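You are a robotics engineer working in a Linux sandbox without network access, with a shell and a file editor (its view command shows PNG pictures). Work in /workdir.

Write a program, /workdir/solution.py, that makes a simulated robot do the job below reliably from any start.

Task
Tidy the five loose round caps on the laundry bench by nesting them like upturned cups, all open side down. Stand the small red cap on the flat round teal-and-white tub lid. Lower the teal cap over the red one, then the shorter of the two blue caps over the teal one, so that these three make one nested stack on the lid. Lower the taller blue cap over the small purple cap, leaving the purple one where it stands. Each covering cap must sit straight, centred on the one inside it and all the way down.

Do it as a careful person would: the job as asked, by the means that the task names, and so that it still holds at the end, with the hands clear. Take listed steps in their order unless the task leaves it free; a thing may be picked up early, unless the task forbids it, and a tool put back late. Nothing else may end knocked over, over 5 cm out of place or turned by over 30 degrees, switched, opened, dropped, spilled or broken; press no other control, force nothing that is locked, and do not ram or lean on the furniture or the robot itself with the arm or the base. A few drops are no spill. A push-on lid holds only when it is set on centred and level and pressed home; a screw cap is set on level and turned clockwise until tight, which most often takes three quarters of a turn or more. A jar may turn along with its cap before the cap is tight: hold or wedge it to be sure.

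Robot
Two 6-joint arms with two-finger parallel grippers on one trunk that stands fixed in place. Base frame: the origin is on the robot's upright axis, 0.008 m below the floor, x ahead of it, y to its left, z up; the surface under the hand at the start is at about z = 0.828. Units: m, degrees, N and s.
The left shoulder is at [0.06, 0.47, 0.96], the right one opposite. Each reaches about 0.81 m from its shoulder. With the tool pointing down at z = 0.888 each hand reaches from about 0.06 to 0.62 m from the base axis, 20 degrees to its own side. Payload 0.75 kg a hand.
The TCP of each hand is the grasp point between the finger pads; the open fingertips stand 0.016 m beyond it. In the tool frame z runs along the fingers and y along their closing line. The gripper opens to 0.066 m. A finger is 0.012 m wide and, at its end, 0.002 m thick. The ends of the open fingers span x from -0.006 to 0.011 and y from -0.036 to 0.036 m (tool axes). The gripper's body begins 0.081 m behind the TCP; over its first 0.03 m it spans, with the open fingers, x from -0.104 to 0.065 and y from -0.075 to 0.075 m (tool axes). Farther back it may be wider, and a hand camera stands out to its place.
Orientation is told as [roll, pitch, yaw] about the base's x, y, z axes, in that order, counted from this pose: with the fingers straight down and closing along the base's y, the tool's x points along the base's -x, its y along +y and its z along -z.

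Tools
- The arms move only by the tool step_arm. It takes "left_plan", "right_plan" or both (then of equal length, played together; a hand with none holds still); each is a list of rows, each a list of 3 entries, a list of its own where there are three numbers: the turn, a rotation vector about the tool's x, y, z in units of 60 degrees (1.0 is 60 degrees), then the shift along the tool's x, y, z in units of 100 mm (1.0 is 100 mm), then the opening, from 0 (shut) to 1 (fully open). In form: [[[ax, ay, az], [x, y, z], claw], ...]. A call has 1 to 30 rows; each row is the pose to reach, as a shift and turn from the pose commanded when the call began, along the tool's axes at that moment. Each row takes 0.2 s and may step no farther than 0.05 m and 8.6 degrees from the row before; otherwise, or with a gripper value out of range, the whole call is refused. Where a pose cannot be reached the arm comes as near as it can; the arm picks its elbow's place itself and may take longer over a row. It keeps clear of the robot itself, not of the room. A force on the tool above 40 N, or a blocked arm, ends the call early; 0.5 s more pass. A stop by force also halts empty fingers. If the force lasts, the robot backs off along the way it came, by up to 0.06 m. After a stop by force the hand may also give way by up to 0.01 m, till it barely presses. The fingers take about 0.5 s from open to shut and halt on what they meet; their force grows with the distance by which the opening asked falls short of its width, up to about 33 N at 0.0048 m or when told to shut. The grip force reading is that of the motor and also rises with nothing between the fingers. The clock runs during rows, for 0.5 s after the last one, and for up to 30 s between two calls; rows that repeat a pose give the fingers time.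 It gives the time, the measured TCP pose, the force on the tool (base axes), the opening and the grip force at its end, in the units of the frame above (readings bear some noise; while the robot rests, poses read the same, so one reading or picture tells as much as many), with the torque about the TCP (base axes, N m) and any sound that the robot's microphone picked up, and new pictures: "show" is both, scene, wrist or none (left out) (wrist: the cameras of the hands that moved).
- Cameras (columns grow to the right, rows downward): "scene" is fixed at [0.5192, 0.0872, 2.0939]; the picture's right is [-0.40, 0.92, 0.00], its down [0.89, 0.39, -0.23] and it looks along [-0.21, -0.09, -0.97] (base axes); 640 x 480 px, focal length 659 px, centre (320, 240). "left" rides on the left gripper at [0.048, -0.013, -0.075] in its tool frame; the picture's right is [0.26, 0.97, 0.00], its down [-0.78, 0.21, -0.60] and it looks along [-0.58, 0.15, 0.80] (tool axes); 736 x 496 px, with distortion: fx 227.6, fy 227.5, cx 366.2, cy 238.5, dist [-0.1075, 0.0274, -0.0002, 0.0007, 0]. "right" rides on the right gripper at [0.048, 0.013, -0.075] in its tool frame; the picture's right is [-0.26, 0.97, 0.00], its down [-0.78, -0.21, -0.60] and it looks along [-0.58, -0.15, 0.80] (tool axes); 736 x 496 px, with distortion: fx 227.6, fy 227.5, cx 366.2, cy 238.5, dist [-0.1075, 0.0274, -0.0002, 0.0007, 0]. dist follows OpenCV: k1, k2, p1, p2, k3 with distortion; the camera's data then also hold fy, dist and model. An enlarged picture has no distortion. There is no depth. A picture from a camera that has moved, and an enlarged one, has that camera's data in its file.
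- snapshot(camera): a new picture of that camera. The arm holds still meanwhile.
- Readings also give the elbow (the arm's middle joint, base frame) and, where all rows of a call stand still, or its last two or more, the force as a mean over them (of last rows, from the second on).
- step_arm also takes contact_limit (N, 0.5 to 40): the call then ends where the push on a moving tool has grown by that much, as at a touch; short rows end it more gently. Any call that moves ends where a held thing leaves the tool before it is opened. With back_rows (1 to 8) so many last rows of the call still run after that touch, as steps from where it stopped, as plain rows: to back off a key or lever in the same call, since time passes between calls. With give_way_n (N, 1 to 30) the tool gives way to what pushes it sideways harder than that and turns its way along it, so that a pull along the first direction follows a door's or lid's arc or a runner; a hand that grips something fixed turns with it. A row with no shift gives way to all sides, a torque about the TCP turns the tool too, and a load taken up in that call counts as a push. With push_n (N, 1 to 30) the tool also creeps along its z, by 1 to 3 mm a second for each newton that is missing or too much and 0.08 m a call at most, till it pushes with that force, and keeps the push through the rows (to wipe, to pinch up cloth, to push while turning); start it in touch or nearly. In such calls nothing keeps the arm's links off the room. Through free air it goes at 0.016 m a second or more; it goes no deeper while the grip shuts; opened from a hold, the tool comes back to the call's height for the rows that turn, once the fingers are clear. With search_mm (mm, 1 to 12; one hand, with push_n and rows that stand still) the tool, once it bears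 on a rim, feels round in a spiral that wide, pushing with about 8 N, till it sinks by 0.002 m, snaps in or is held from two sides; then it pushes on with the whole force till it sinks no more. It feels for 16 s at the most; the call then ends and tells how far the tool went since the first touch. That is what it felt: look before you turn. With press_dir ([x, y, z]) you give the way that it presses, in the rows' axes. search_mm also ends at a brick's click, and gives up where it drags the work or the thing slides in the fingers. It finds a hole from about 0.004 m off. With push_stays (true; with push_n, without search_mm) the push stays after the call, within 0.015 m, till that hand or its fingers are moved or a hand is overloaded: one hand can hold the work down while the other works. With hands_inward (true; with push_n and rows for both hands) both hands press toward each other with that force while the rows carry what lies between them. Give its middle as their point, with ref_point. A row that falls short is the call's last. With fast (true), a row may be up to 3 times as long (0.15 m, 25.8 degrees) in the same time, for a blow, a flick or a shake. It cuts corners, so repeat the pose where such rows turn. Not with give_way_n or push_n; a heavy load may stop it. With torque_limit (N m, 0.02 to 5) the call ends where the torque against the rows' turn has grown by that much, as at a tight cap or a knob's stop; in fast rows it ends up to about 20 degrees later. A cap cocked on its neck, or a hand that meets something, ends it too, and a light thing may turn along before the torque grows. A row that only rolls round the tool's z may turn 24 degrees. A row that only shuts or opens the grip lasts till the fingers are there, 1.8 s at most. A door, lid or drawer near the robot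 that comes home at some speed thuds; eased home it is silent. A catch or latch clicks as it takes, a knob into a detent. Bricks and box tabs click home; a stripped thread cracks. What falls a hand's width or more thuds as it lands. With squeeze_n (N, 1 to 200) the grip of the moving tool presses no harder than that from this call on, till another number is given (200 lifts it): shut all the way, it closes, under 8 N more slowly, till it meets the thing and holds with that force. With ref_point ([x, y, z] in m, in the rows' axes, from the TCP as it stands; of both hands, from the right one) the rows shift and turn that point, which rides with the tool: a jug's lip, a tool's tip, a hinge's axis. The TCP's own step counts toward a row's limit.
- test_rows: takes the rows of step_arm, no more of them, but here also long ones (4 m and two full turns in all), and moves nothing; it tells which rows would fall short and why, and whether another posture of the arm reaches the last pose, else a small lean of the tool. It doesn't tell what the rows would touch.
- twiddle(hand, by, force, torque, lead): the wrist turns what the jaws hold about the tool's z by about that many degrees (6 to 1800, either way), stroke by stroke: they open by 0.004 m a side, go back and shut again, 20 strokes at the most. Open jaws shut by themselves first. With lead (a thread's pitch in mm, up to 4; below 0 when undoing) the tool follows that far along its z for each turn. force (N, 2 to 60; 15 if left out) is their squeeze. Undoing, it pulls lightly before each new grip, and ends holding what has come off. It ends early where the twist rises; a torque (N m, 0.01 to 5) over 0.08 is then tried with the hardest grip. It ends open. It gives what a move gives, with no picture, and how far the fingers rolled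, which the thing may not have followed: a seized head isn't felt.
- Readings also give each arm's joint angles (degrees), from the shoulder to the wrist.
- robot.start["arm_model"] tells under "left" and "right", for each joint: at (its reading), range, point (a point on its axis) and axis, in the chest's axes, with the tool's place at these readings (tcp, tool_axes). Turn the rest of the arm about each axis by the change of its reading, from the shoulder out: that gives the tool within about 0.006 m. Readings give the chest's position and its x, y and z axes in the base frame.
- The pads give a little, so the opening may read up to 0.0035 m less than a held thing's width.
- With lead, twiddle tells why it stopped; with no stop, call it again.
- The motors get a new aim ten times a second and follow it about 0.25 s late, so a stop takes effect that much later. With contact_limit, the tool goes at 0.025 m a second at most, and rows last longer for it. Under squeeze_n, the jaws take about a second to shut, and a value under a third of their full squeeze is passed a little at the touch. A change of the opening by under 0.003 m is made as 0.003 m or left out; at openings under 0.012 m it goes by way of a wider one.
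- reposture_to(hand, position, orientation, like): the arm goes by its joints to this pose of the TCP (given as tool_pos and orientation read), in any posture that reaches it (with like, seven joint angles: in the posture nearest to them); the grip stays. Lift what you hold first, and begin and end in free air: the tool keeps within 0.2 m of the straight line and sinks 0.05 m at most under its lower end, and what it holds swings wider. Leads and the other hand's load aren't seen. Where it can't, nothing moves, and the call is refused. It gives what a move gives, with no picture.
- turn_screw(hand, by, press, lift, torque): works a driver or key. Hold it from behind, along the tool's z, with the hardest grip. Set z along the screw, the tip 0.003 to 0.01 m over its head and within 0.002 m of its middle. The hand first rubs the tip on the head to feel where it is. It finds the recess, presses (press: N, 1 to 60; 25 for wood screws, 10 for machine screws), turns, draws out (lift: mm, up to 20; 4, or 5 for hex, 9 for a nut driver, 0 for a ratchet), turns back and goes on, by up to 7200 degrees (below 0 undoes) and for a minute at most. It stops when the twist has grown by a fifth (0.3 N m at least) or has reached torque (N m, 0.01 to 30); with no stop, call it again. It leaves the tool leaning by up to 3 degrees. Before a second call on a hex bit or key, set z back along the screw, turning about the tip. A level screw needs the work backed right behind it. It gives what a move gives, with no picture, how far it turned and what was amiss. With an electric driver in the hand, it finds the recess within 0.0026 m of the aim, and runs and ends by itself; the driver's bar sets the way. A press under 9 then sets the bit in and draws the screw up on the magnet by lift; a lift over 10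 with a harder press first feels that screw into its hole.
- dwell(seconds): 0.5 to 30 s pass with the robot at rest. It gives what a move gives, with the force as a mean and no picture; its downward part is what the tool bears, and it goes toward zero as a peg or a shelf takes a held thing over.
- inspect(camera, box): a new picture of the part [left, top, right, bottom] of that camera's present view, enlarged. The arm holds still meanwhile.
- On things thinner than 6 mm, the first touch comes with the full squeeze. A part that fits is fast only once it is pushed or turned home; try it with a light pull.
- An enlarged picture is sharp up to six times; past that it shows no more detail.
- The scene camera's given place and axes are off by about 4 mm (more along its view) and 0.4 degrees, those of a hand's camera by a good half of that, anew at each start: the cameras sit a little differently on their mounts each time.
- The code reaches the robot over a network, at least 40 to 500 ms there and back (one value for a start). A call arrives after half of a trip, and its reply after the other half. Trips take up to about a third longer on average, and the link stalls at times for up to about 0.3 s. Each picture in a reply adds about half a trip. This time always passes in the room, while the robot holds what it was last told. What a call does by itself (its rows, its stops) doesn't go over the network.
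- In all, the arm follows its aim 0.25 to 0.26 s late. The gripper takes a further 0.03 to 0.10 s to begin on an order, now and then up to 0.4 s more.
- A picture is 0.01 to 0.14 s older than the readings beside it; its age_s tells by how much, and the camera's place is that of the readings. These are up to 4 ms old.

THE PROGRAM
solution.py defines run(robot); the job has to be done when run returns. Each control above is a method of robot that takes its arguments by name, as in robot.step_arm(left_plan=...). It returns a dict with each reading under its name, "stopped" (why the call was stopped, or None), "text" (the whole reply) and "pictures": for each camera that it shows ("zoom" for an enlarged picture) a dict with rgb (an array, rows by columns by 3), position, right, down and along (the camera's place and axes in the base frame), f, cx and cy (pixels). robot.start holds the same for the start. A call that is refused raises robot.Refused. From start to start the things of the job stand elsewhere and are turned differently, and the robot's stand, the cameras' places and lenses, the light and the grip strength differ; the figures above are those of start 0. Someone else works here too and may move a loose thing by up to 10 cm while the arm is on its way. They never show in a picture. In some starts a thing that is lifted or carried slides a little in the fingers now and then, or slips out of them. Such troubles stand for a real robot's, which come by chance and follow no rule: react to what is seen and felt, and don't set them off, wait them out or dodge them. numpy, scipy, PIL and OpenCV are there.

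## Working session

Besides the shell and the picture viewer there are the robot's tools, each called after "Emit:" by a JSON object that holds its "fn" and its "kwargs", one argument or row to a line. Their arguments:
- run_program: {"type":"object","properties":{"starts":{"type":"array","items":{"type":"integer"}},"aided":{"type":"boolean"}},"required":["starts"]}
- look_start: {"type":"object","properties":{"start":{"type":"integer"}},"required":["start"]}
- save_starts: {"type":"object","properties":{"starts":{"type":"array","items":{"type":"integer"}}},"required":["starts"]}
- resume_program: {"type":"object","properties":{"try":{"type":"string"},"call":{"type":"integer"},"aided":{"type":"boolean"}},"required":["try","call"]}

Start 0 reads:
t: 0.0
left_tool_pos: [0.3232, 0.1457, 1.0498]
left_orientation: [0.6, 0.5, 0.0]
left_force: [0.5, 0.8, -0.3]
left_moment: [0.03, 0.05, 0.0]
left_opening: 0.066
left_grasp_force: 0.1
left_joint angles: [50.9, 12.0, 0.0, 76.4, 0.0, 92.4, 50.9]
left_elbow: [0.136, 0.376, 1.241]
right_tool_pos: [0.3317, -0.1245, 1.0496]
right_orientation: [-0.6, 0.4, 0.1]
right_force: [0.3, 0.6, -0.3]
right_moment: [-0.02, 0.01, -0.02]
right_opening: 0.066
right_grasp_force: 0.0
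right_joint angles: [51.8, 16.5, 0.0, 69.9, 0.0, 94.3, 51.7]
right_elbow: [0.1479, -0.3581, 1.2311]
chest position: [-0.0, -0.0001, 0.9601]
chest axes: [[1.0, 0.0003, 0.0], [-0.0003, 1.0, 0.0], [0.0, 0.0, 1.0]]
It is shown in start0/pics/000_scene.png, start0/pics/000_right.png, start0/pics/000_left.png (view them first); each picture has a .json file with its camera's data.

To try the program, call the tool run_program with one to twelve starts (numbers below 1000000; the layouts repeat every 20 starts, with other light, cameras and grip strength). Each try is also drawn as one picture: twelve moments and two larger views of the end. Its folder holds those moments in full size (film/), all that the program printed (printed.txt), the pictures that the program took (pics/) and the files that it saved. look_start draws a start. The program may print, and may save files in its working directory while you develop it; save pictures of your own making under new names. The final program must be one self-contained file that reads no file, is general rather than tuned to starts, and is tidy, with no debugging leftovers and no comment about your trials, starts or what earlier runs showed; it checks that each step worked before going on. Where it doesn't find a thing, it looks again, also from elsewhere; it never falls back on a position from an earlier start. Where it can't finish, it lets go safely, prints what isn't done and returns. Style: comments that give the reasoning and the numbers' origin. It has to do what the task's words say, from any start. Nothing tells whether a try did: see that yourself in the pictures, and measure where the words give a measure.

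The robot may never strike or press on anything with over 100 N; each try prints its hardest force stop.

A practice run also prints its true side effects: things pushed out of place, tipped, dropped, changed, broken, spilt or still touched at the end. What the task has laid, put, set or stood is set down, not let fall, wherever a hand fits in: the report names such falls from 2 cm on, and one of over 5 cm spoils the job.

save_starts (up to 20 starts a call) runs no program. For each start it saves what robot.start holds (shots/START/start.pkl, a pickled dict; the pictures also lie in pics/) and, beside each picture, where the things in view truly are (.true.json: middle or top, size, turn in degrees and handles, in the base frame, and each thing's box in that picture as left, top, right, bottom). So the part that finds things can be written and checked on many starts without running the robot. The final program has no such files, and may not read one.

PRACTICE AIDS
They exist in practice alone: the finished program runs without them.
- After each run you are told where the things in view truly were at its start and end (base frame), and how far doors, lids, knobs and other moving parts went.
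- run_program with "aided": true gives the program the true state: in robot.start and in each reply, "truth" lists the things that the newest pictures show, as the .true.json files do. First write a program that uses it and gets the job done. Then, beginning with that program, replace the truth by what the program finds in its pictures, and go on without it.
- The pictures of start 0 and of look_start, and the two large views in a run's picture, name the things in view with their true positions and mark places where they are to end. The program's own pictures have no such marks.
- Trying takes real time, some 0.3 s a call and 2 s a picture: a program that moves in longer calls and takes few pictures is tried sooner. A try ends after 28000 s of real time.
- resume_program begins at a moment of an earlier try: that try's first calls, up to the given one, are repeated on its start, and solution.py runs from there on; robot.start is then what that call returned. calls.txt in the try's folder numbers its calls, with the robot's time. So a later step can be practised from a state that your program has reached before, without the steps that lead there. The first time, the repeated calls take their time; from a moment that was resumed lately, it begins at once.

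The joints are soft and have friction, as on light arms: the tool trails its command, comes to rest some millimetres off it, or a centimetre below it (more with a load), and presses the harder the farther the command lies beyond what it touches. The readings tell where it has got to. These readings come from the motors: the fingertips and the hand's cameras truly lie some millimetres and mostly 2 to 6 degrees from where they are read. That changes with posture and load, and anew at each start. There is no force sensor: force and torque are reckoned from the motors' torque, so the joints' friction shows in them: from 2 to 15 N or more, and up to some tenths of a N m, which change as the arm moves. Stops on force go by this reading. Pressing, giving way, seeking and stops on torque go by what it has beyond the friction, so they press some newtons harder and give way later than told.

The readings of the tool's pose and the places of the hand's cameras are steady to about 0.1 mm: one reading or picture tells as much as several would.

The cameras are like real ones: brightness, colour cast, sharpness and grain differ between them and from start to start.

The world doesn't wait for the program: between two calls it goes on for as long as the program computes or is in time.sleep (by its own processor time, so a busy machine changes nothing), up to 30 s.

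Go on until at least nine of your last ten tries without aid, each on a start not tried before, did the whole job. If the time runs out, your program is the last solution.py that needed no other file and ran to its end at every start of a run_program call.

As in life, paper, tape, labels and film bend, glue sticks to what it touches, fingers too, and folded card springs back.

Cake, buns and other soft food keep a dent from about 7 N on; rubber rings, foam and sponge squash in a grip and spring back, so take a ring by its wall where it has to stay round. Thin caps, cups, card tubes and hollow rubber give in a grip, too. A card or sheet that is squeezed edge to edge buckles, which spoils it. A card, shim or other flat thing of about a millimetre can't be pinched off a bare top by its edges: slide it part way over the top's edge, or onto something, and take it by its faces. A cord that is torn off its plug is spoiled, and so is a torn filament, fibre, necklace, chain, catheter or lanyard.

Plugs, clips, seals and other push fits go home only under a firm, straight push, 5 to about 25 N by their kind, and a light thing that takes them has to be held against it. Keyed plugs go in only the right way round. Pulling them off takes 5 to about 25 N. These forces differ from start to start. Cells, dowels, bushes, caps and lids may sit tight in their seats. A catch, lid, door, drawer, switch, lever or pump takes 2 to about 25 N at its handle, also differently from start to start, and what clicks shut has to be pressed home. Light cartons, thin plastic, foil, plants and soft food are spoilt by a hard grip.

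```bash
cd /workdir; ls -laR . | head -50; cat start0/pics/*.json; nproc; free -g; python3 -c "import cv2, numpy, scipy; print(cv2.__version__, numpy.__version__, scipy.__version__)"
```

```text
.:
total 16
drwxr-xr-x  4 agent agent 4096 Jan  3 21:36 .
drwxr-xr-x 22 root  root  4096 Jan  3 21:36 ..
drwxr-xr-x  2 agent agent 4096 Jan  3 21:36 pics
drwxr-xr-x  3 agent agent 4096 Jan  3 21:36 start0

./pics:
total 8
drwxr-xr-x 2 agent agent 4096 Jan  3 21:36 .
drwxr-xr-x 4 agent agent 4096 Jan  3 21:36 ..

./start0:
total 12
drwxr-xr-x 3 agent agent 4096 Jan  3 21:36 .
drwxr-xr-x 4 agent agent 4096 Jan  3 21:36 ..
drwxr-xr-x 2 agent agent 4096 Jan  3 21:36 pics

./start0/pics:
total 1428
drwxr-xr-x 2 agent agent   4096 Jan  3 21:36 .
drwxr-xr-x 3 agent agent   4096 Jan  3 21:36 ..
-rw-r--r-- 1 agent agent    276 Jan  1  1970 000_left.json
-rw-r--r-- 1 agent agent 446860 Jan  1  1970 000_left.png
-rw-r--r-- 1 agent agent    277 Jan  1  1970 000_right.json
-rw-r--r-- 1 agent agent 522450 Jan  1  1970 000_right.png
-rw-r--r-- 1 agent agent    198 Jan  1  1970 000_scene.json
-rw-r--r-- 1 agent agent 463939 Jan  1  1970 000_scene.png
{"position": [0.2757, 0.1332, 1.1244], "right": [-0.2563, 0.9666, 0.0126], "down": [0.7798, 0.1991, 0.5936], "along": [0.5712, 0.162, -0.8047], "f": 227.6, "cx": 366.2, "cy": 238.5, "fy": 227.5, "dist": [-0.1075, 0.0274, -0.0002, 0.0007, 0], "model": "radial", "age_s": 0.141}{"position": [0.2842, -0.112, 1.1244], "right": [0.2533, 0.9674, -0.01], "down": [0.7799, -0.1981, 0.5937], "along": [0.5724, -0.1581, -0.8046], "f": 227.6, "cx": 366.2, "cy": 238.5, "fy": 227.5, "dist": [-0.1075, 0.0274, -0.0002, 0.0007, 0], "model": "radial", "age_s": 0.127}{"position": [0.5192, 0.0872, 2.0939], "right": [-0.3956, 0.9184, 0.0], "down": [0.8942, 0.3851, -0.2283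], "along": [-0.2097, -0.0903, -0.9736], "f": 659.4, "cx": 320.0, "cy": 240.0, "age_s": 0.122}2
               total        used        free      shared  buff/cache   available
Mem:               3           0           3           0           0           3
Swap:              0           0           0
4.12.0 2.3.5 1.16.1
```

View /workdir/start0/pics/000_scene.png

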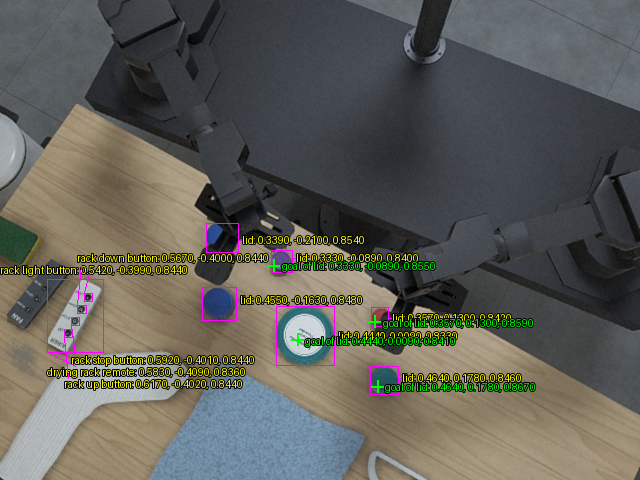

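View /workdir/start0/pics/000_right.png

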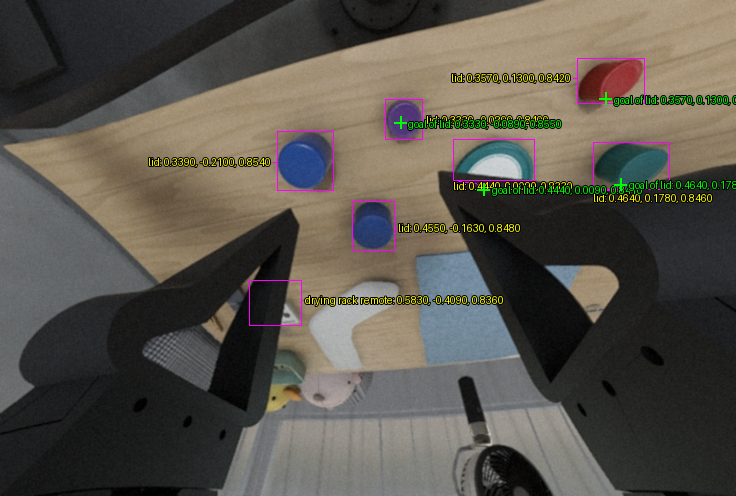

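View /workdir/start0/pics/000_left.png

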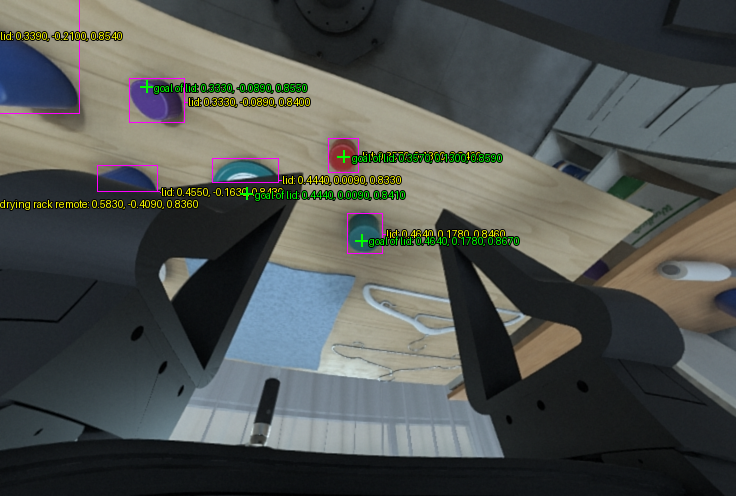

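Emit:
{"fn": "save_starts", "kwargs": {
  "starts": [0,1,2,3,4,5,6,7,8,9,10,11,12,13,14,15,16,17,18,19]
}}

```text
shots/0: start.pkl, pics/000_scene.true.json, pics/000_right.true.json, pics/000_left.true.json
shots/1: start.pkl, pics/000_scene.true.json, pics/000_right.true.json, pics/000_left.true.json
shots/2: start.pkl, pics/000_scene.true.json, pics/000_right.true.json, pics/000_left.true.json
shots/3: start.pkl, pics/000_scene.true.json, pics/000_right.true.json, pics/000_left.true.json
shots/4: start.pkl, pics/000_scene.true.json, pics/000_right.true.json, pics/000_left.true.json
shots/5: start.pkl, pics/000_scene.true.json, pics/000_right.true.json, pics/000_left.true.json
shots/6: start.pkl, pics/000_scene.true.json, pics/000_right.true.json, pics/000_left.true.json
shots/7: start.pkl, pics/000_scene.true.json, pics/000_right.true.json, pics/000_left.true.json
shots/8: start.pkl, pics/000_scene.true.json, pics/000_right.true.json, pics/000_left.true.json
shots/9: start.pkl, pics/000_scene.true.json, pics/000_right.true.json, pics/000_left.true.json
shots/10: start.pkl, pics/000_scene.true.json, pics/000_right.true.json, pics/000_left.true.json
shots/11: start.pkl, pics/000_scene.true.json, pics/000_right.true.json, pics/000_left.true.json
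shots/12: start.pkl, pics/000_scene.true.json, pics/000_right.true.json, pics/000_left.true.json
shots/13: start.pkl, pics/000_scene.true.json, pics/000_right.true.json, pics/000_left.true.json
shots/14: start.pkl, pics/000_scene.true.json, pics/000_right.true.json, pics/000_left.true.json
shots/15: start.pkl, pics/000_scene.true.json, pics/000_right.true.json, pics/000_left.true.json
shots/16: start.pkl, pics/000_scene.true.json, pics/000_right.true.json, pics/000_left.true.json
shots/17: start.pkl, pics/000_scene.true.json, pics/000_right.true.json, pics/000_left.true.json
shots/18: start.pkl, pics/000_scene.true.json, pics/000_right.true.json, pics/000_left.true.json
shots/19: start.pkl, pics/000_scene.true.json, pics/000_right.true.json, pics/000_left.true.json
```

```bash
cd /workdir; ls shots/0 shots/0/pics; cat shots/0/pics/000_scene.true.json; echo; cat shots/0/pics/000_left.true.json; echo; python3 -c "
import pickle
d=pickle.load(open('shots/0/start.pkl','rb'))
for k,v in d.items():
    if k=='pictures':
        for c,p in v.items():
            print(c,{a:(b if a!='rgb' else (b.shape,b.dtype)) for a,b in p.items()})
    else: print(k,repr(v))
"
```

```text
shots/0:
pics
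start.pkl

shots/0/pics:
000_left.json
000_left.png
000_left.true.json
000_right.json
000_right.png
000_right.true.json
000_scene.json
000_scene.png
000_scene.true.json
{"time_s": 0.0, "things": [{"name": "lid", "centre": [0.357, 0.13, 0.842], "size": [0.036, 0.036, 0.028], "yaw": -96.0, "tilt": 0, "foot_top_z": [0.828, 0.856], "box": [371, 307, 388, 326]}, {"name": "lid", "centre": [0.444, 0.009, 0.833], "size": [0.112, 0.112, 0.01], "yaw": -96.0, "tilt": 0, "foot_top_z": [0.828, 0.838], "box": [276, 306, 334, 365]}, {"name": "lid", "centre": [0.464, 0.178, 0.846], "size": [0.05, 0.05, 0.036], "yaw": -96.0, "tilt": 0, "foot_top_z": [0.828, 0.864], "box": [370, 366, 398, 394]}, {"name": "lid", "centre": [0.455, -0.163, 0.848], "size": [0.058, 0.058, 0.04], "yaw": -96.0, "tilt": 0, "foot_top_z": [0.828, 0.868], "box": [202, 287, 236, 320]}, {"name": "lid", "centre": [0.339, -0.21, 0.854], "size": [0.057, 0.057, 0.052], "yaw": -96.0, "tilt": 0, "foot_top_z": [0.828, 0.88], "box": [206, 223, 238, 252]}, {"name": "lid", "centre": [0.333, -0.089, 0.84], "size": [0.04, 0.04, 0.024], "yaw": -96.0, "tilt": 0, "foot_top_z": [0.828, 0.852], "box": [271, 250, 292, 272]}, {"name": "rack light button", "centre": [0.542, -0.399, 0.844], "handles": [[0.542, -0.399, 0.846]], "moves": "slides", "axis": [0.0, 0.0, -1.0], "now": -0.0, "shut_open": [0.0, 0.002], "box": [84, 293, 92, 301]}, {"name": "rack down button", "centre": [0.567, -0.4, 0.844], "handles": [[0.567, -0.4, 0.846]], "moves": "slides", "axis": [0.0, 0.0, -1.0], "now": -0.0, "shut_open": [0.0, 0.002], "box": [77, 305, 86, 313]}, {"name": "rack stop button", "centre": [0.592, -0.401, 0.844], "handles": [[0.592, -0.401, 0.846]], "moves": "slides", "axis": [0.0, 0.0, -1.0], "now": -0.0, "shut_open": [0.0, 0.002], "box": [71, 317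, 79, 325]}, {"name": "drying rack remote", "centre": [0.583, -0.409, 0.836], "size": [0.046, 0.135, 0.015], "yaw": -92.0, "tilt": 0, "foot_top_z": [0.828, 0.843], "box": [47, 279, 103, 352]}, {"name": "rack up button", "centre": [0.617, -0.402, 0.844], "handles": [[0.617, -0.402, 0.846]], "moves": "slides", "axis": [0.0, 0.0, -1.0], "now": -0.0, "shut_open": [0.0, 0.002], "box": [64, 329, 72, 337]}]}
{"time_s": 0.0, "things": [{"name": "lid", "centre": [0.357, 0.13, 0.842], "size": [0.036, 0.036, 0.028], "yaw": -96.0, "tilt": 0, "foot_top_z": [0.828, 0.856], "box": [328, 138, 358, 172]}, {"name": "lid", "centre": [0.444, 0.009, 0.833], "size": [0.112, 0.112, 0.01], "yaw": -96.0, "tilt": 0, "foot_top_z": [0.828, 0.838], "box": [212, 158, 278, 182]}, {"name": "lid", "centre": [0.464, 0.178, 0.846], "size": [0.05, 0.05, 0.036], "yaw": -96.0, "tilt": 0, "foot_top_z": [0.828, 0.864], "box": [347, 213, 382, 253]}, {"name": "lid", "centre": [0.455, -0.163, 0.848], "size": [0.058, 0.058, 0.04], "yaw": -96.0, "tilt": 0, "foot_top_z": [0.828, 0.868], "box": [97, 165, 157, 191]}, {"name": "lid", "centre": [0.339, -0.21, 0.854], "size": [0.057, 0.057, 0.052], "yaw": -96.0, "tilt": 0, "foot_top_z": [0.828, 0.88], "box": [-240, -43, 79, 113]}, {"name": "lid", "centre": [0.333, -0.089, 0.84], "size": [0.04, 0.04, 0.024], "yaw": -96.0, "tilt": 0, "foot_top_z": [0.828, 0.852], "box": [129, 78, 184, 122]}, {"name": "rack light button", "centre": [0.542, -0.399, 0.844], "handles": [[0.542, -0.399, 0.846]], "moves": "slides", "axis": [0.0, 0.0, -1.0], "now": -0.0, "shut_open": [0.0, 0.002]}, {"name": "rack down button", "centre": [0.567, -0.4, 0.844], "handles": [[0.567, -0.4, 0.846]], "moves": "slides", "axis": [0.0, 0.0, -1.0], "now": -0.0, "shut_open": [0.0, 0.002]}, {"name": "rack stop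 button", "centre": [0.592, -0.401, 0.844], "handles": [[0.592, -0.401, 0.846]], "moves": "slides", "axis": [0.0, 0.0, -1.0], "now": -0.0, "shut_open": [0.0, 0.002]}, {"name": "drying rack remote", "centre": [0.583, -0.409, 0.836], "size": [0.046, 0.135, 0.015], "yaw": -92.0, "tilt": 0, "foot_top_z": [0.828, 0.843], "box": [-157, 182, -50, 222]}, {"name": "rack up button", "centre": [0.617, -0.402, 0.844], "handles": [[0.617, -0.402, 0.846]], "moves": "slides", "axis": [0.0, 0.0, -1.0], "now": -0.0, "shut_open": [0.0, 0.002]}]}
stopped None
text 't: 0.0\nleft_tool_pos: [0.3232, 0.1457, 1.0498]\nleft_orientation: [0.6, 0.5, 0.0]\nleft_force: [0.5, 0.8, -0.3]\nleft_moment: [0.03, 0.05, 0.0]\nleft_opening: 0.066\nleft_grasp_force: 0.1\nleft_joint angles: [50.9, 12.0, 0.0, 76.4, 0.0, 92.4, 50.9]\nleft_elbow: [0.136, 0.376, 1.241]\nright_tool_pos: [0.3317, -0.1245, 1.0496]\nright_orientation: [-0.6, 0.4, 0.1]\nright_force: [0.3, 0.6, -0.3]\nright_moment: [-0.02, 0.01, -0.02]\nright_opening: 0.066\nright_grasp_force: 0.0\nright_joint angles: [51.8, 16.5, 0.0, 69.9, 0.0, 94.3, 51.7]\nright_elbow: [0.1479, -0.3581, 1.2311]\nchest position: [-0.0, -0.0001, 0.9601]\nchest axes: [[1.0, 0.0003, 0.0], [-0.0003, 1.0, 0.0], [0.0, 0.0, 1.0]]'
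t 0.0
left_tool_pos [0.3232, 0.1457, 1.0498]
left_orientation [0.6, 0.5, 0.0]
left_force [0.5, 0.8, -0.3]
left_moment [0.03, 0.05, 0.0]
left_opening 0.066
left_grasp_force 0.1
left_joint angles [50.9, 12.0, 0.0, 76.4, 0.0, 92.4, 50.9]
left_elbow [0.136, 0.376, 1.241]
right_tool_pos [0.3317, -0.1245, 1.0496]
right_orientation [-0.6, 0.4, 0.1]
right_force [0.3, 0.6, -0.3]
right_moment [-0.02, 0.01, -0.02]
right_opening 0.066
right_grasp_force 0.0
right_joint angles [51.8, 16.5, 0.0, 69.9, 0.0, 94.3, 51.7]
right_elbow [0.1479, -0.3581, 1.2311]
chest position [-0.0, -0.0001, 0.9601]
chest axes [[1.0, 0.0003, 0.0], [-0.0003, 1.0, 0.0], [0.0, 0.0, 1.0]]
scene {'position': array([0.5192, 0.0872, 2.0939]), 'right': array([-0.3956,  0.9184,  0.    ]), 'down': array([ 0.8942,  0.3851, -0.2283]), 'along': array([-0.2097, -0.0903, -0.9736]), 'f': 659.4, 'cx': 320.0, 'cy': 240.0, 'age_s': 0.122, 'rgb': ((480, 640, 3), dtype('uint8'))}
right {'position': array([ 0.2842, -0.112 ,  1.1244]), 'right': array([ 0.2533,  0.9674, -0.01  ]), 'down': array([ 0.7799, -0.1981,  0.5937]), 'along': array([ 0.5724, -0.1581, -0.8046]), 'f': 227.6, 'cx': 366.2, 'cy': 238.5, 'fy': 227.5, 'dist': array([-0.1075,  0.0274, -0.0002,  0.0007,  0.    ]), 'model': 'radial', 'age_s': 0.127, 'rgb': ((496, 736, 3), dtype('uint8'))}
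left {'position': array([0.2757, 0.1332, 1.1244]), 'right': array([-0.2563,  0.9666,  0.0126]), 'down': array([0.7798, 0.1991, 0.5936]), 'along': array([ 0.5712,  0.162 , -0.8047]), 'f': 227.6, 'cx': 366.2, 'cy': 238.5, 'fy': 227.5, 'dist': array([-0.1075,  0.0274, -0.0002,  0.0007,  0.    ]), 'model': 'radial', 'age_s': 0.141, 'rgb': ((496, 736, 3), dtype('uint8'))}
arm_model {'left': {'at': [50.92, 11.98, 0.0, 76.4, 0.05, 92.4, 50.88], 'range': [[-175.0, 175.0], [-104.0, 70.0], [0.0, 0.0], [2.0, 178.0], [-175.0, 175.0], [-105.0, 126.0], [-175.0, 175.0]], 'point': [[0.06, 0.47, -0.048], [0.06, 0.47, 0.0], [0.06, 0.47, 0.0], [0.136, 0.3764, 0.2811], [0.262, 0.2212, 0.2868], [0.325, 0.1436, 0.2896], [0.3241, 0.1447, 0.1849]], 'axis': [[0.0, 0.0, -1.0], [0.7763, 0.6304, 0.0], [0.0, 0.0, 0.0], [0.7763, 0.6304, 0.0], [-0.6301, 0.776, -0.0283], [0.7763, 0.6304, -0.0008], [0.0092, -0.01, 0.9999]], 'slides': [False, False, False, False, False, False, False], 'tcp': [0.3233, 0.1456, 0.0899], 'tool_axes': [[-1.0, 0.0, 0.0084], [0.0001, 1.0, 0.01], [-0.0084, 0.01, -0.9999]]}, 'right': {'at': [51.84, 16.53, 0.0, 69.87, 0.01, 94.33, 51.67], 'range': [[-175.0, 175.0], [-104.0, 70.0], [0.0, 0.0], [2.0, 178.0], [-175.0, 175.0], [-105.0, 126.0], [-175.0, 175.0]], 'point': [[0.06, -0.47, -0.0481], [0.06, -0.47, 0.0], [0.06, -0.47, 0.0], [0.148, -0.358, 0.2706], [0.2714, -0.201, 0.2832], [0.333, -0.1226, 0.2895], [0.3322, -0.1236, 0.1847]], 'axis': [[0.0, 0.0, 1.0], [-0.7863, 0.6179, 0.0], [0.0, 0.0, 0.0], [-0.7863, 0.6179, 0.0], [0.6166, 0.7847, 0.0627], [-0.7863, 0.6178, 0.0002], [-0.0082, -0.01, -0.9999]], 'slides': [False, False, False, False, False, False, False], 'tcp': [0.3315, -0.1246, 0.0897], 'tool_axes': [[-1.0, -0.0022, 0.0074], [-0.0023, 0.9999, -0.01], [-0.0074, -0.01, -0.9999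]]}}
```

```bash
cd /workdir; cat > lay.py <<'E'
import json,pickle,numpy as np
from PIL import Image
for s in range(20):
    d=pickle.load(open(f'shots/{s}/start.pkl','rb'))
    T={}
    for c in ['scene','left','right']:
        for t in json.load(open(f'shots/{s}/pics/000_{c}.true.json'))['things']:
            if 'size' in t: T[(t['name'],tuple(t['size']))]=t
    print(s,d['left_tool_pos'],d['right_tool_pos'],d['pictures']['scene']['position'],d['pictures']['scene']['f'],d['pictures']['left']['f'],d['pictures']['right']['f'],d['chest position'])
    for k,t in T.items():
        print('    ',k,t['centre'],t['foot_top_z'],t['tilt'])
for c in ['scene','left','right']:
  for part in range(2):
    ims=[pickle.load(open(f'shots/{s}/start.pkl','rb'))['pictures'][c]['rgb'] for s in range(part*10,part*10+10)]
    ims+= [ims[0]*0]*2
    Image.fromarray(np.vstack([np.hstack(ims[i*3:i*3+3]) for i in range(4)])).save(f'pics/m_{c}{part}.png')
E
python3 lay.py
```

```text
0 [0.3232, 0.1457, 1.0498] [0.3317, -0.1245, 1.0496] [0.5192 0.0872 2.0939] 659.4 227.6 227.6 [-0.0, -0.0001, 0.9601]
     ('lid', (0.036, 0.036, 0.028)) [0.357, 0.13, 0.842] [0.828, 0.856] 0
     ('lid', (0.112, 0.112, 0.01)) [0.444, 0.009, 0.833] [0.828, 0.838] 0
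     ('lid', (0.05, 0.05, 0.036)) [0.464, 0.178, 0.846] [0.828, 0.864] 0
     ('lid', (0.058, 0.058, 0.04)) [0.455, -0.163, 0.848] [0.828, 0.868] 0
     ('lid', (0.057, 0.057, 0.052)) [0.339, -0.21, 0.854] [0.828, 0.88] 0
     ('lid', (0.04, 0.04, 0.024)) [0.333, -0.089, 0.84] [0.828, 0.852] 0
     ('drying rack remote', (0.046, 0.135, 0.015)) [0.583, -0.409, 0.836] [0.828, 0.843] 0
1 [0.3151, 0.1626, 1.0439] [0.2798, -0.0774, 1.0962] [ 0.3628 -0.2183  1.7234] 550.6 227.6 227.6 [0.0001, 0.0002, 0.96]
     ('lid', (0.036, 0.036, 0.028)) [0.303, 0.154, 0.836] [0.822, 0.85] 0
     ('lid', (0.112, 0.112, 0.01)) [0.411, 0.051, 0.827] [0.822, 0.832] 0
     ('lid', (0.05, 0.05, 0.036)) [0.399, 0.221, 0.84] [0.822, 0.858] 0
     ('lid', (0.058, 0.058, 0.04)) [0.453, -0.116, 0.842] [0.822, 0.862] 0
     ('lid', (0.057, 0.057, 0.052)) [0.347, -0.184, 0.848] [0.822, 0.874] 0
     ('lid', (0.04, 0.04, 0.024)) [0.319, -0.065, 0.834] [0.822, 0.846] 0
2 [0.4377, 0.3134, 1.0404] [0.3423, -0.09, 1.0402] [ 0.4597 -0.0705  1.7371] 564.0 227.6 227.6 [0.0, 0.0, 0.9598]
     ('lid', (0.036, 0.036, 0.028)) [0.372, 0.197, 0.833] [0.819, 0.847] 0
     ('lid', (0.112, 0.112, 0.01)) [0.469, 0.085, 0.824] [0.819, 0.828] 0
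     ('lid', (0.05, 0.05, 0.036)) [0.474, 0.255, 0.837] [0.819, 0.855] 0
     ('lid', (0.058, 0.058, 0.04)) [0.494, -0.086, 0.839] [0.819, 0.859] 0
     ('lid', (0.057, 0.057, 0.052)) [0.383, -0.143, 0.845] [0.819, 0.871] 0
     ('lid', (0.04, 0.04, 0.024)) [0.366, -0.023, 0.831] [0.819, 0.843] 0
     ('plastic hanger', (0.409, 0.006, 0.215)) [0.703, 0.493, 0.822] [0.819, 0.825] 90
     ('drying rack remote', (0.046, 0.135, 0.015)) [0.643, -0.32, 0.826] [0.819, 0.834] 0
3 [0.3032, 0.1835, 1.1026] [0.284, -0.0598, 1.0901] [0.4217 0.2213 1.7138] 542.3 227.6 227.6 [-0.0, -0.0001, 0.9601]
     ('lid', (0.036, 0.036, 0.028)) [0.308, 0.188, 0.825] [0.811, 0.839] 0
     ('lid', (0.112, 0.112, 0.01)) [0.402, 0.073, 0.816] [0.811, 0.821] 0
     ('lid', (0.05, 0.05, 0.036)) [0.41, 0.243, 0.829] [0.811, 0.847] 0
     ('lid', (0.058, 0.058, 0.04)) [0.425, -0.098, 0.831] [0.811, 0.851] 0
     ('lid', (0.057, 0.057, 0.052)) [0.312, -0.153, 0.837] [0.811, 0.863] 0
     ('lid', (0.04, 0.04, 0.024)) [0.298, -0.032, 0.823] [0.811, 0.835] 0
4 [0.2872, 0.2078, 1.1151] [0.2792, -0.0792, 1.0901] [ 0.6621 -0.0462  2.0221] 659.4 227.6 227.6 [0.0003, -0.0001, 0.96]
     ('lid', (0.036, 0.036, 0.028)) [0.292, 0.179, 0.829] [0.815, 0.843] 0
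     ('lid', (0.112, 0.112, 0.01)) [0.393, 0.07, 0.82] [0.815, 0.825] 0
     ('lid', (0.05, 0.05, 0.036)) [0.392, 0.24, 0.833] [0.815, 0.851] 0
     ('lid', (0.058, 0.058, 0.04)) [0.425, -0.1, 0.835] [0.815, 0.855] 0
     ('lid', (0.057, 0.057, 0.052)) [0.315, -0.161, 0.841] [0.815, 0.867] 0
     ('lid', (0.04, 0.04, 0.024)) [0.294, -0.041, 0.827] [0.815, 0.839] 0
5 [0.2837, 0.2123, 1.1192] [0.2806, -0.0748, 1.0951] [ 0.4218 -0.0295  1.7522] 526.1 227.6 227.6 [0.0, 0.0001, 0.96]
     ('lid', (0.036, 0.036, 0.028)) [0.324, 0.177, 0.838] [0.824, 0.852] 0
     ('lid', (0.112, 0.112, 0.01)) [0.432, 0.076, 0.829] [0.824, 0.833] 0
     ('lid', (0.05, 0.05, 0.036)) [0.418, 0.245, 0.842] [0.824, 0.86] 0
     ('lid', (0.058, 0.058, 0.04)) [0.476, -0.091, 0.844] [0.824, 0.864] 0
     ('lid', (0.057, 0.057, 0.052)) [0.372, -0.16, 0.85] [0.824, 0.876] 0
     ('lid', (0.04, 0.04, 0.024)) [0.342, -0.042, 0.836] [0.824, 0.848] 0
6 [0.29, 0.2038, 1.1292] [0.3388, -0.1025, 1.0438] [0.5016 0.226  1.7143] 564.8 227.6 227.6 [0.0, -0.0, 0.96]
     ('lid', (0.036, 0.036, 0.028)) [0.354, 0.167, 0.836] [0.822, 0.85] 0
     ('lid', (0.112, 0.112, 0.01)) [0.464, 0.068, 0.827] [0.822, 0.832] 0
     ('lid', (0.05, 0.05, 0.036)) [0.447, 0.237, 0.84] [0.822, 0.858] 0
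     ('lid', (0.058, 0.058, 0.04)) [0.511, -0.098, 0.842] [0.822, 0.862] 0
     ('lid', (0.057, 0.057, 0.052)) [0.408, -0.169, 0.848] [0.822, 0.874] 0
     ('lid', (0.04, 0.04, 0.024)) [0.376, -0.051, 0.834] [0.822, 0.846] 0
7 [0.3364, 0.2487, 1.0448] [0.2864, -0.0467, 1.0429] [0.5788 0.1259 1.7049] 601.4 227.6 227.6 [-0.0002, -0.0002, 0.9601]
     ('lid', (0.036, 0.036, 0.028)) [0.334, 0.182, 0.837] [0.823, 0.851] 0
     ('lid', (0.112, 0.112, 0.01)) [0.44, 0.077, 0.828] [0.823, 0.832] 0
     ('lid', (0.05, 0.05, 0.036)) [0.431, 0.247, 0.841] [0.823, 0.859] 0
     ('lid', (0.058, 0.058, 0.04)) [0.478, -0.091, 0.843] [0.823, 0.863] 0
     ('lid', (0.057, 0.057, 0.052)) [0.372, -0.156, 0.849] [0.823, 0.875] 0
     ('lid', (0.04, 0.04, 0.024)) [0.346, -0.037, 0.835] [0.823, 0.847] 0
     ('plastic hanger', (0.409, 0.006, 0.215)) [0.641, 0.503, 0.826] [0.823, 0.829] 90
8 [0.3521, 0.2269, 1.0337] [0.3333, -0.1192, 1.0324] [ 0.5175 -0.0546  1.7231] 531.8 227.6 227.6 [0.0, 0.0001, 0.9601]
     ('lid', (0.036, 0.036, 0.028)) [0.383, 0.169, 0.825] [0.811, 0.839] 0
     ('lid', (0.112, 0.112, 0.01)) [0.473, 0.051, 0.816] [0.811, 0.821] 0
     ('lid', (0.05, 0.05, 0.036)) [0.489, 0.22, 0.829] [0.811, 0.847] 0
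     ('lid', (0.058, 0.058, 0.04)) [0.487, -0.122, 0.831] [0.811, 0.851] 0
     ('lid', (0.057, 0.057, 0.052)) [0.372, -0.171, 0.837] [0.811, 0.863] 0
     ('lid', (0.04, 0.04, 0.024)) [0.363, -0.05, 0.823] [0.811, 0.835] 0
     ('drying rack remote', (0.046, 0.135, 0.015)) [0.62, -0.365, 0.819] [0.811, 0.826] 0
9 [0.3667, 0.2018, 1.0471] [0.2709, -0.1029, 1.0812] [0.5512 0.0848 1.732 ] 625.9 227.6 227.6 [-0.0, -0.0001, 0.96]
     ('lid', (0.036, 0.036, 0.028)) [0.369, 0.145, 0.839] [0.825, 0.853] 0
     ('lid', (0.112, 0.112, 0.01)) [0.48, 0.046, 0.83] [0.825, 0.835] 0
     ('lid', (0.05, 0.05, 0.036)) [0.462, 0.215, 0.843] [0.825, 0.861] 0
     ('lid', (0.058, 0.058, 0.04)) [0.528, -0.119, 0.845] [0.825, 0.865] 0
     ('lid', (0.057, 0.057, 0.052)) [0.425, -0.191, 0.851] [0.825, 0.877] 0
     ('lid', (0.04, 0.04, 0.024)) [0.392, -0.074, 0.837] [0.825, 0.849] 0
     ('plastic hanger', (0.409, 0.006, 0.215)) [0.657, 0.483, 0.828] [0.825, 0.831] 90
10 [0.3129, 0.166, 1.0426] [0.2785, -0.0814, 1.0884] [0.4182 0.0962 1.7503] 544.0 227.6 227.6 [0.0001, 0.0001, 0.9598]
     ('lid', (0.036, 0.036, 0.028)) [0.373, 0.129, 0.834] [0.82, 0.848] 0
     ('lid', (0.112, 0.112, 0.01)) [0.484, 0.031, 0.825] [0.82, 0.83] 0
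     ('lid', (0.05, 0.05, 0.036)) [0.466, 0.2, 0.838] [0.82, 0.856] 0
     ('lid', (0.058, 0.058, 0.04)) [0.532, -0.135, 0.84] [0.82, 0.86] 0
     ('lid', (0.057, 0.057, 0.052)) [0.429, -0.207, 0.846] [0.82, 0.872] 0
     ('lid', (0.04, 0.04, 0.024)) [0.396, -0.089, 0.832] [0.82, 0.844] 0
11 [0.367, 0.2015, 1.0349] [0.2764, -0.0896, 1.0797] [0.6355 0.1446 2.0495] 659.4 227.6 227.6 [0.0001, 0.0001, 0.96]
     ('lid', (0.036, 0.036, 0.028)) [0.371, 0.146, 0.827] [0.813, 0.841] 0
     ('lid', (0.112, 0.112, 0.01)) [0.463, 0.029, 0.818] [0.813, 0.823] 0
     ('lid', (0.05, 0.05, 0.036)) [0.476, 0.198, 0.831] [0.813, 0.849] 0
     ('lid', (0.058, 0.058, 0.04)) [0.48, -0.143, 0.833] [0.813, 0.853] 0
     ('lid', (0.057, 0.057, 0.052)) [0.366, -0.195, 0.839] [0.813, 0.865] 0
     ('lid', (0.04, 0.04, 0.024)) [0.355, -0.073, 0.825] [0.813, 0.837] 0
     ('plastic hanger', (0.409, 0.006, 0.215)) [0.716, 0.426, 0.816] [0.813, 0.82] 90
12 [0.4487, 0.3484, 1.0449] [0.2855, -0.0479, 1.043] [0.3679 0.0099 1.7748] 562.6 227.6 227.6 [-0.0, 0.0002, 0.9601]
     ('lid', (0.036, 0.036, 0.028)) [0.327, 0.175, 0.837] [0.823, 0.851] 0
     ('lid', (0.112, 0.112, 0.01)) [0.436, 0.075, 0.827] [0.823, 0.832] 0
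     ('lid', (0.05, 0.05, 0.036)) [0.421, 0.244, 0.841] [0.823, 0.859] 0
     ('lid', (0.058, 0.058, 0.04)) [0.482, -0.092, 0.843] [0.823, 0.863] 0
     ('lid', (0.057, 0.057, 0.052)) [0.378, -0.162, 0.849] [0.823, 0.875] 0
     ('lid', (0.04, 0.04, 0.024)) [0.347, -0.044, 0.835] [0.823, 0.847] 0
     ('plastic hanger', (0.409, 0.006, 0.215)) [0.619, 0.509, 0.826] [0.823, 0.829] 90
13 [0.3251, 0.1419, 1.0511] [0.3333, -0.121, 1.0515] [0.4098 0.2537 1.7237] 586.8 227.6 227.6 [0.0001, 0.0001, 0.96]
     ('lid', (0.036, 0.036, 0.028)) [0.369, 0.143, 0.844] [0.83, 0.858] 0
     ('lid', (0.112, 0.112, 0.01)) [0.467, 0.031, 0.835] [0.83, 0.839] 0
     ('lid', (0.05, 0.05, 0.036)) [0.47, 0.201, 0.848] [0.83, 0.866] 0
     ('lid', (0.058, 0.058, 0.04)) [0.493, -0.14, 0.85] [0.83, 0.87] 0
     ('lid', (0.057, 0.057, 0.052)) [0.382, -0.197, 0.856] [0.83, 0.882] 0
     ('lid', (0.04, 0.04, 0.024)) [0.364, -0.077, 0.842] [0.83, 0.854] 0
14 [0.3604, 0.2123, 1.0334] [0.3435, -0.0848, 1.0317] [0.0399 0.0199 1.7153] 655.5 227.6 227.6 [0.0, 0.0001, 0.9602]
     ('lid', (0.036, 0.036, 0.028)) [0.318, 0.149, 0.825] [0.811, 0.839] 0
     ('lid', (0.112, 0.112, 0.01)) [0.422, 0.042, 0.816] [0.811, 0.821] 0
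     ('lid', (0.05, 0.05, 0.036)) [0.416, 0.212, 0.829] [0.811, 0.847] 0
     ('lid', (0.058, 0.058, 0.04)) [0.458, -0.127, 0.831] [0.811, 0.851] 0
     ('lid', (0.057, 0.057, 0.052)) [0.35, -0.19, 0.837] [0.811, 0.863] 0
     ('lid', (0.04, 0.04, 0.024)) [0.326, -0.071, 0.823] [0.811, 0.835] 0
     ('plastic hanger', (0.409, 0.006, 0.215)) [0.629, 0.465, 0.815] [0.811, 0.818] 90
     ('drying rack remote', (0.046, 0.135, 0.015)) [0.621, -0.351, 0.819] [0.811, 0.826] 0
15 [0.2985, 0.1923, 1.0978] [0.2868, -0.041, 1.0415] [ 0.442  -0.1793  1.7195] 564.6 227.6 227.6 [-0.0002, 0.0001, 0.9599]
     ('lid', (0.036, 0.036, 0.028)) [0.352, 0.187, 0.836] [0.822, 0.85] 0
     ('lid', (0.112, 0.112, 0.01)) [0.458, 0.083, 0.827] [0.822, 0.831] 0
     ('lid', (0.05, 0.05, 0.036)) [0.448, 0.253, 0.84] [0.822, 0.858] 0
     ('lid', (0.058, 0.058, 0.04)) [0.498, -0.085, 0.842] [0.822, 0.862] 0
     ('lid', (0.057, 0.057, 0.052)) [0.392, -0.151, 0.848] [0.822, 0.874] 0
     ('lid', (0.04, 0.04, 0.024)) [0.365, -0.032, 0.834] [0.822, 0.846] 0
16 [0.2734, 0.2259, 1.163] [0.2895, -0.0154, 1.0448] [ 0.5885 -0.0076  1.7057] 522.6 227.6 227.6 [0.0, 0.0, 0.9601]
     ('lid', (0.036, 0.036, 0.028)) [0.34, 0.211, 0.838] [0.824, 0.852] 0
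     ('lid', (0.112, 0.112, 0.01)) [0.446, 0.107, 0.829] [0.824, 0.833] 0
     ('lid', (0.05, 0.05, 0.036)) [0.437, 0.277, 0.842] [0.824, 0.86] 0
     ('lid', (0.058, 0.058, 0.04)) [0.485, -0.061, 0.844] [0.824, 0.864] 0
     ('lid', (0.057, 0.057, 0.052)) [0.378, -0.127, 0.85] [0.824, 0.876] 0
     ('lid', (0.04, 0.04, 0.024)) [0.352, -0.008, 0.836] [0.824, 0.848] 0
17 [0.3625, 0.2097, 1.0445] [0.3176, -0.1568, 1.0436] [ 0.5535 -0.1515  2.0716] 659.4 227.6 227.6 [-0.0001, 0.0, 0.9602]
     ('lid', (0.036, 0.036, 0.028)) [0.343, 0.126, 0.836] [0.822, 0.85] 0
     ('lid', (0.112, 0.112, 0.01)) [0.435, 0.009, 0.827] [0.822, 0.832] 0
     ('lid', (0.05, 0.05, 0.036)) [0.447, 0.179, 0.84] [0.822, 0.858] 0
     ('lid', (0.058, 0.058, 0.04)) [0.453, -0.163, 0.842] [0.822, 0.862] 0
     ('lid', (0.057, 0.057, 0.052)) [0.339, -0.215, 0.848] [0.822, 0.874] 0
     ('lid', (0.04, 0.04, 0.024)) [0.327, -0.093, 0.834] [0.822, 0.846] 0
     ('plastic hanger', (0.409, 0.006, 0.215)) [0.686, 0.407, 0.825] [0.822, 0.828] 90
     ('drying rack remote', (0.046, 0.135, 0.015)) [0.591, -0.403, 0.83] [0.822, 0.837] 0
18 [0.2923, 0.2006, 1.1245] [0.3453, -0.0789, 1.0333] [ 0.4266 -0.0776  2.0866] 659.4 227.6 227.6 [0.0, -0.0, 0.9601]
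     ('lid', (0.036, 0.036, 0.028)) [0.285, 0.152, 0.827] [0.813, 0.841] 0
     ('lid', (0.112, 0.112, 0.01)) [0.387, 0.044, 0.818] [0.813, 0.823] 0
     ('lid', (0.05, 0.05, 0.036)) [0.384, 0.214, 0.831] [0.813, 0.849] 0
     ('lid', (0.058, 0.058, 0.04)) [0.42, -0.125, 0.833] [0.813, 0.853] 0
     ('lid', (0.057, 0.057, 0.052)) [0.312, -0.188, 0.839] [0.813, 0.865] 0
     ('lid', (0.04, 0.04, 0.024)) [0.289, -0.068, 0.825] [0.813, 0.837] 0
     ('drying rack remote', (0.046, 0.135, 0.015)) [0.58, -0.352, 0.821] [0.813, 0.828] 0
19 [0.2977, 0.1925, 1.0887] [0.2881, -0.0312, 1.037] [ 0.5267 -0.0143  1.7163] 547.7 227.6 227.6 [0.0001, 0.0001, 0.96]
     ('lid', (0.036, 0.036, 0.028)) [0.353, 0.217, 0.83] [0.816, 0.844] 0
     ('lid', (0.112, 0.112, 0.01)) [0.445, 0.099, 0.821] [0.816, 0.826] 0
     ('lid', (0.05, 0.05, 0.036)) [0.458, 0.269, 0.834] [0.816, 0.852] 0
     ('lid', (0.058, 0.058, 0.04)) [0.462, -0.072, 0.836] [0.816, 0.856] 0
     ('lid', (0.057, 0.057, 0.052)) [0.348, -0.124, 0.842] [0.816, 0.868] 0
     ('lid', (0.04, 0.04, 0.024)) [0.337, -0.003, 0.828] [0.816, 0.84] 0
```

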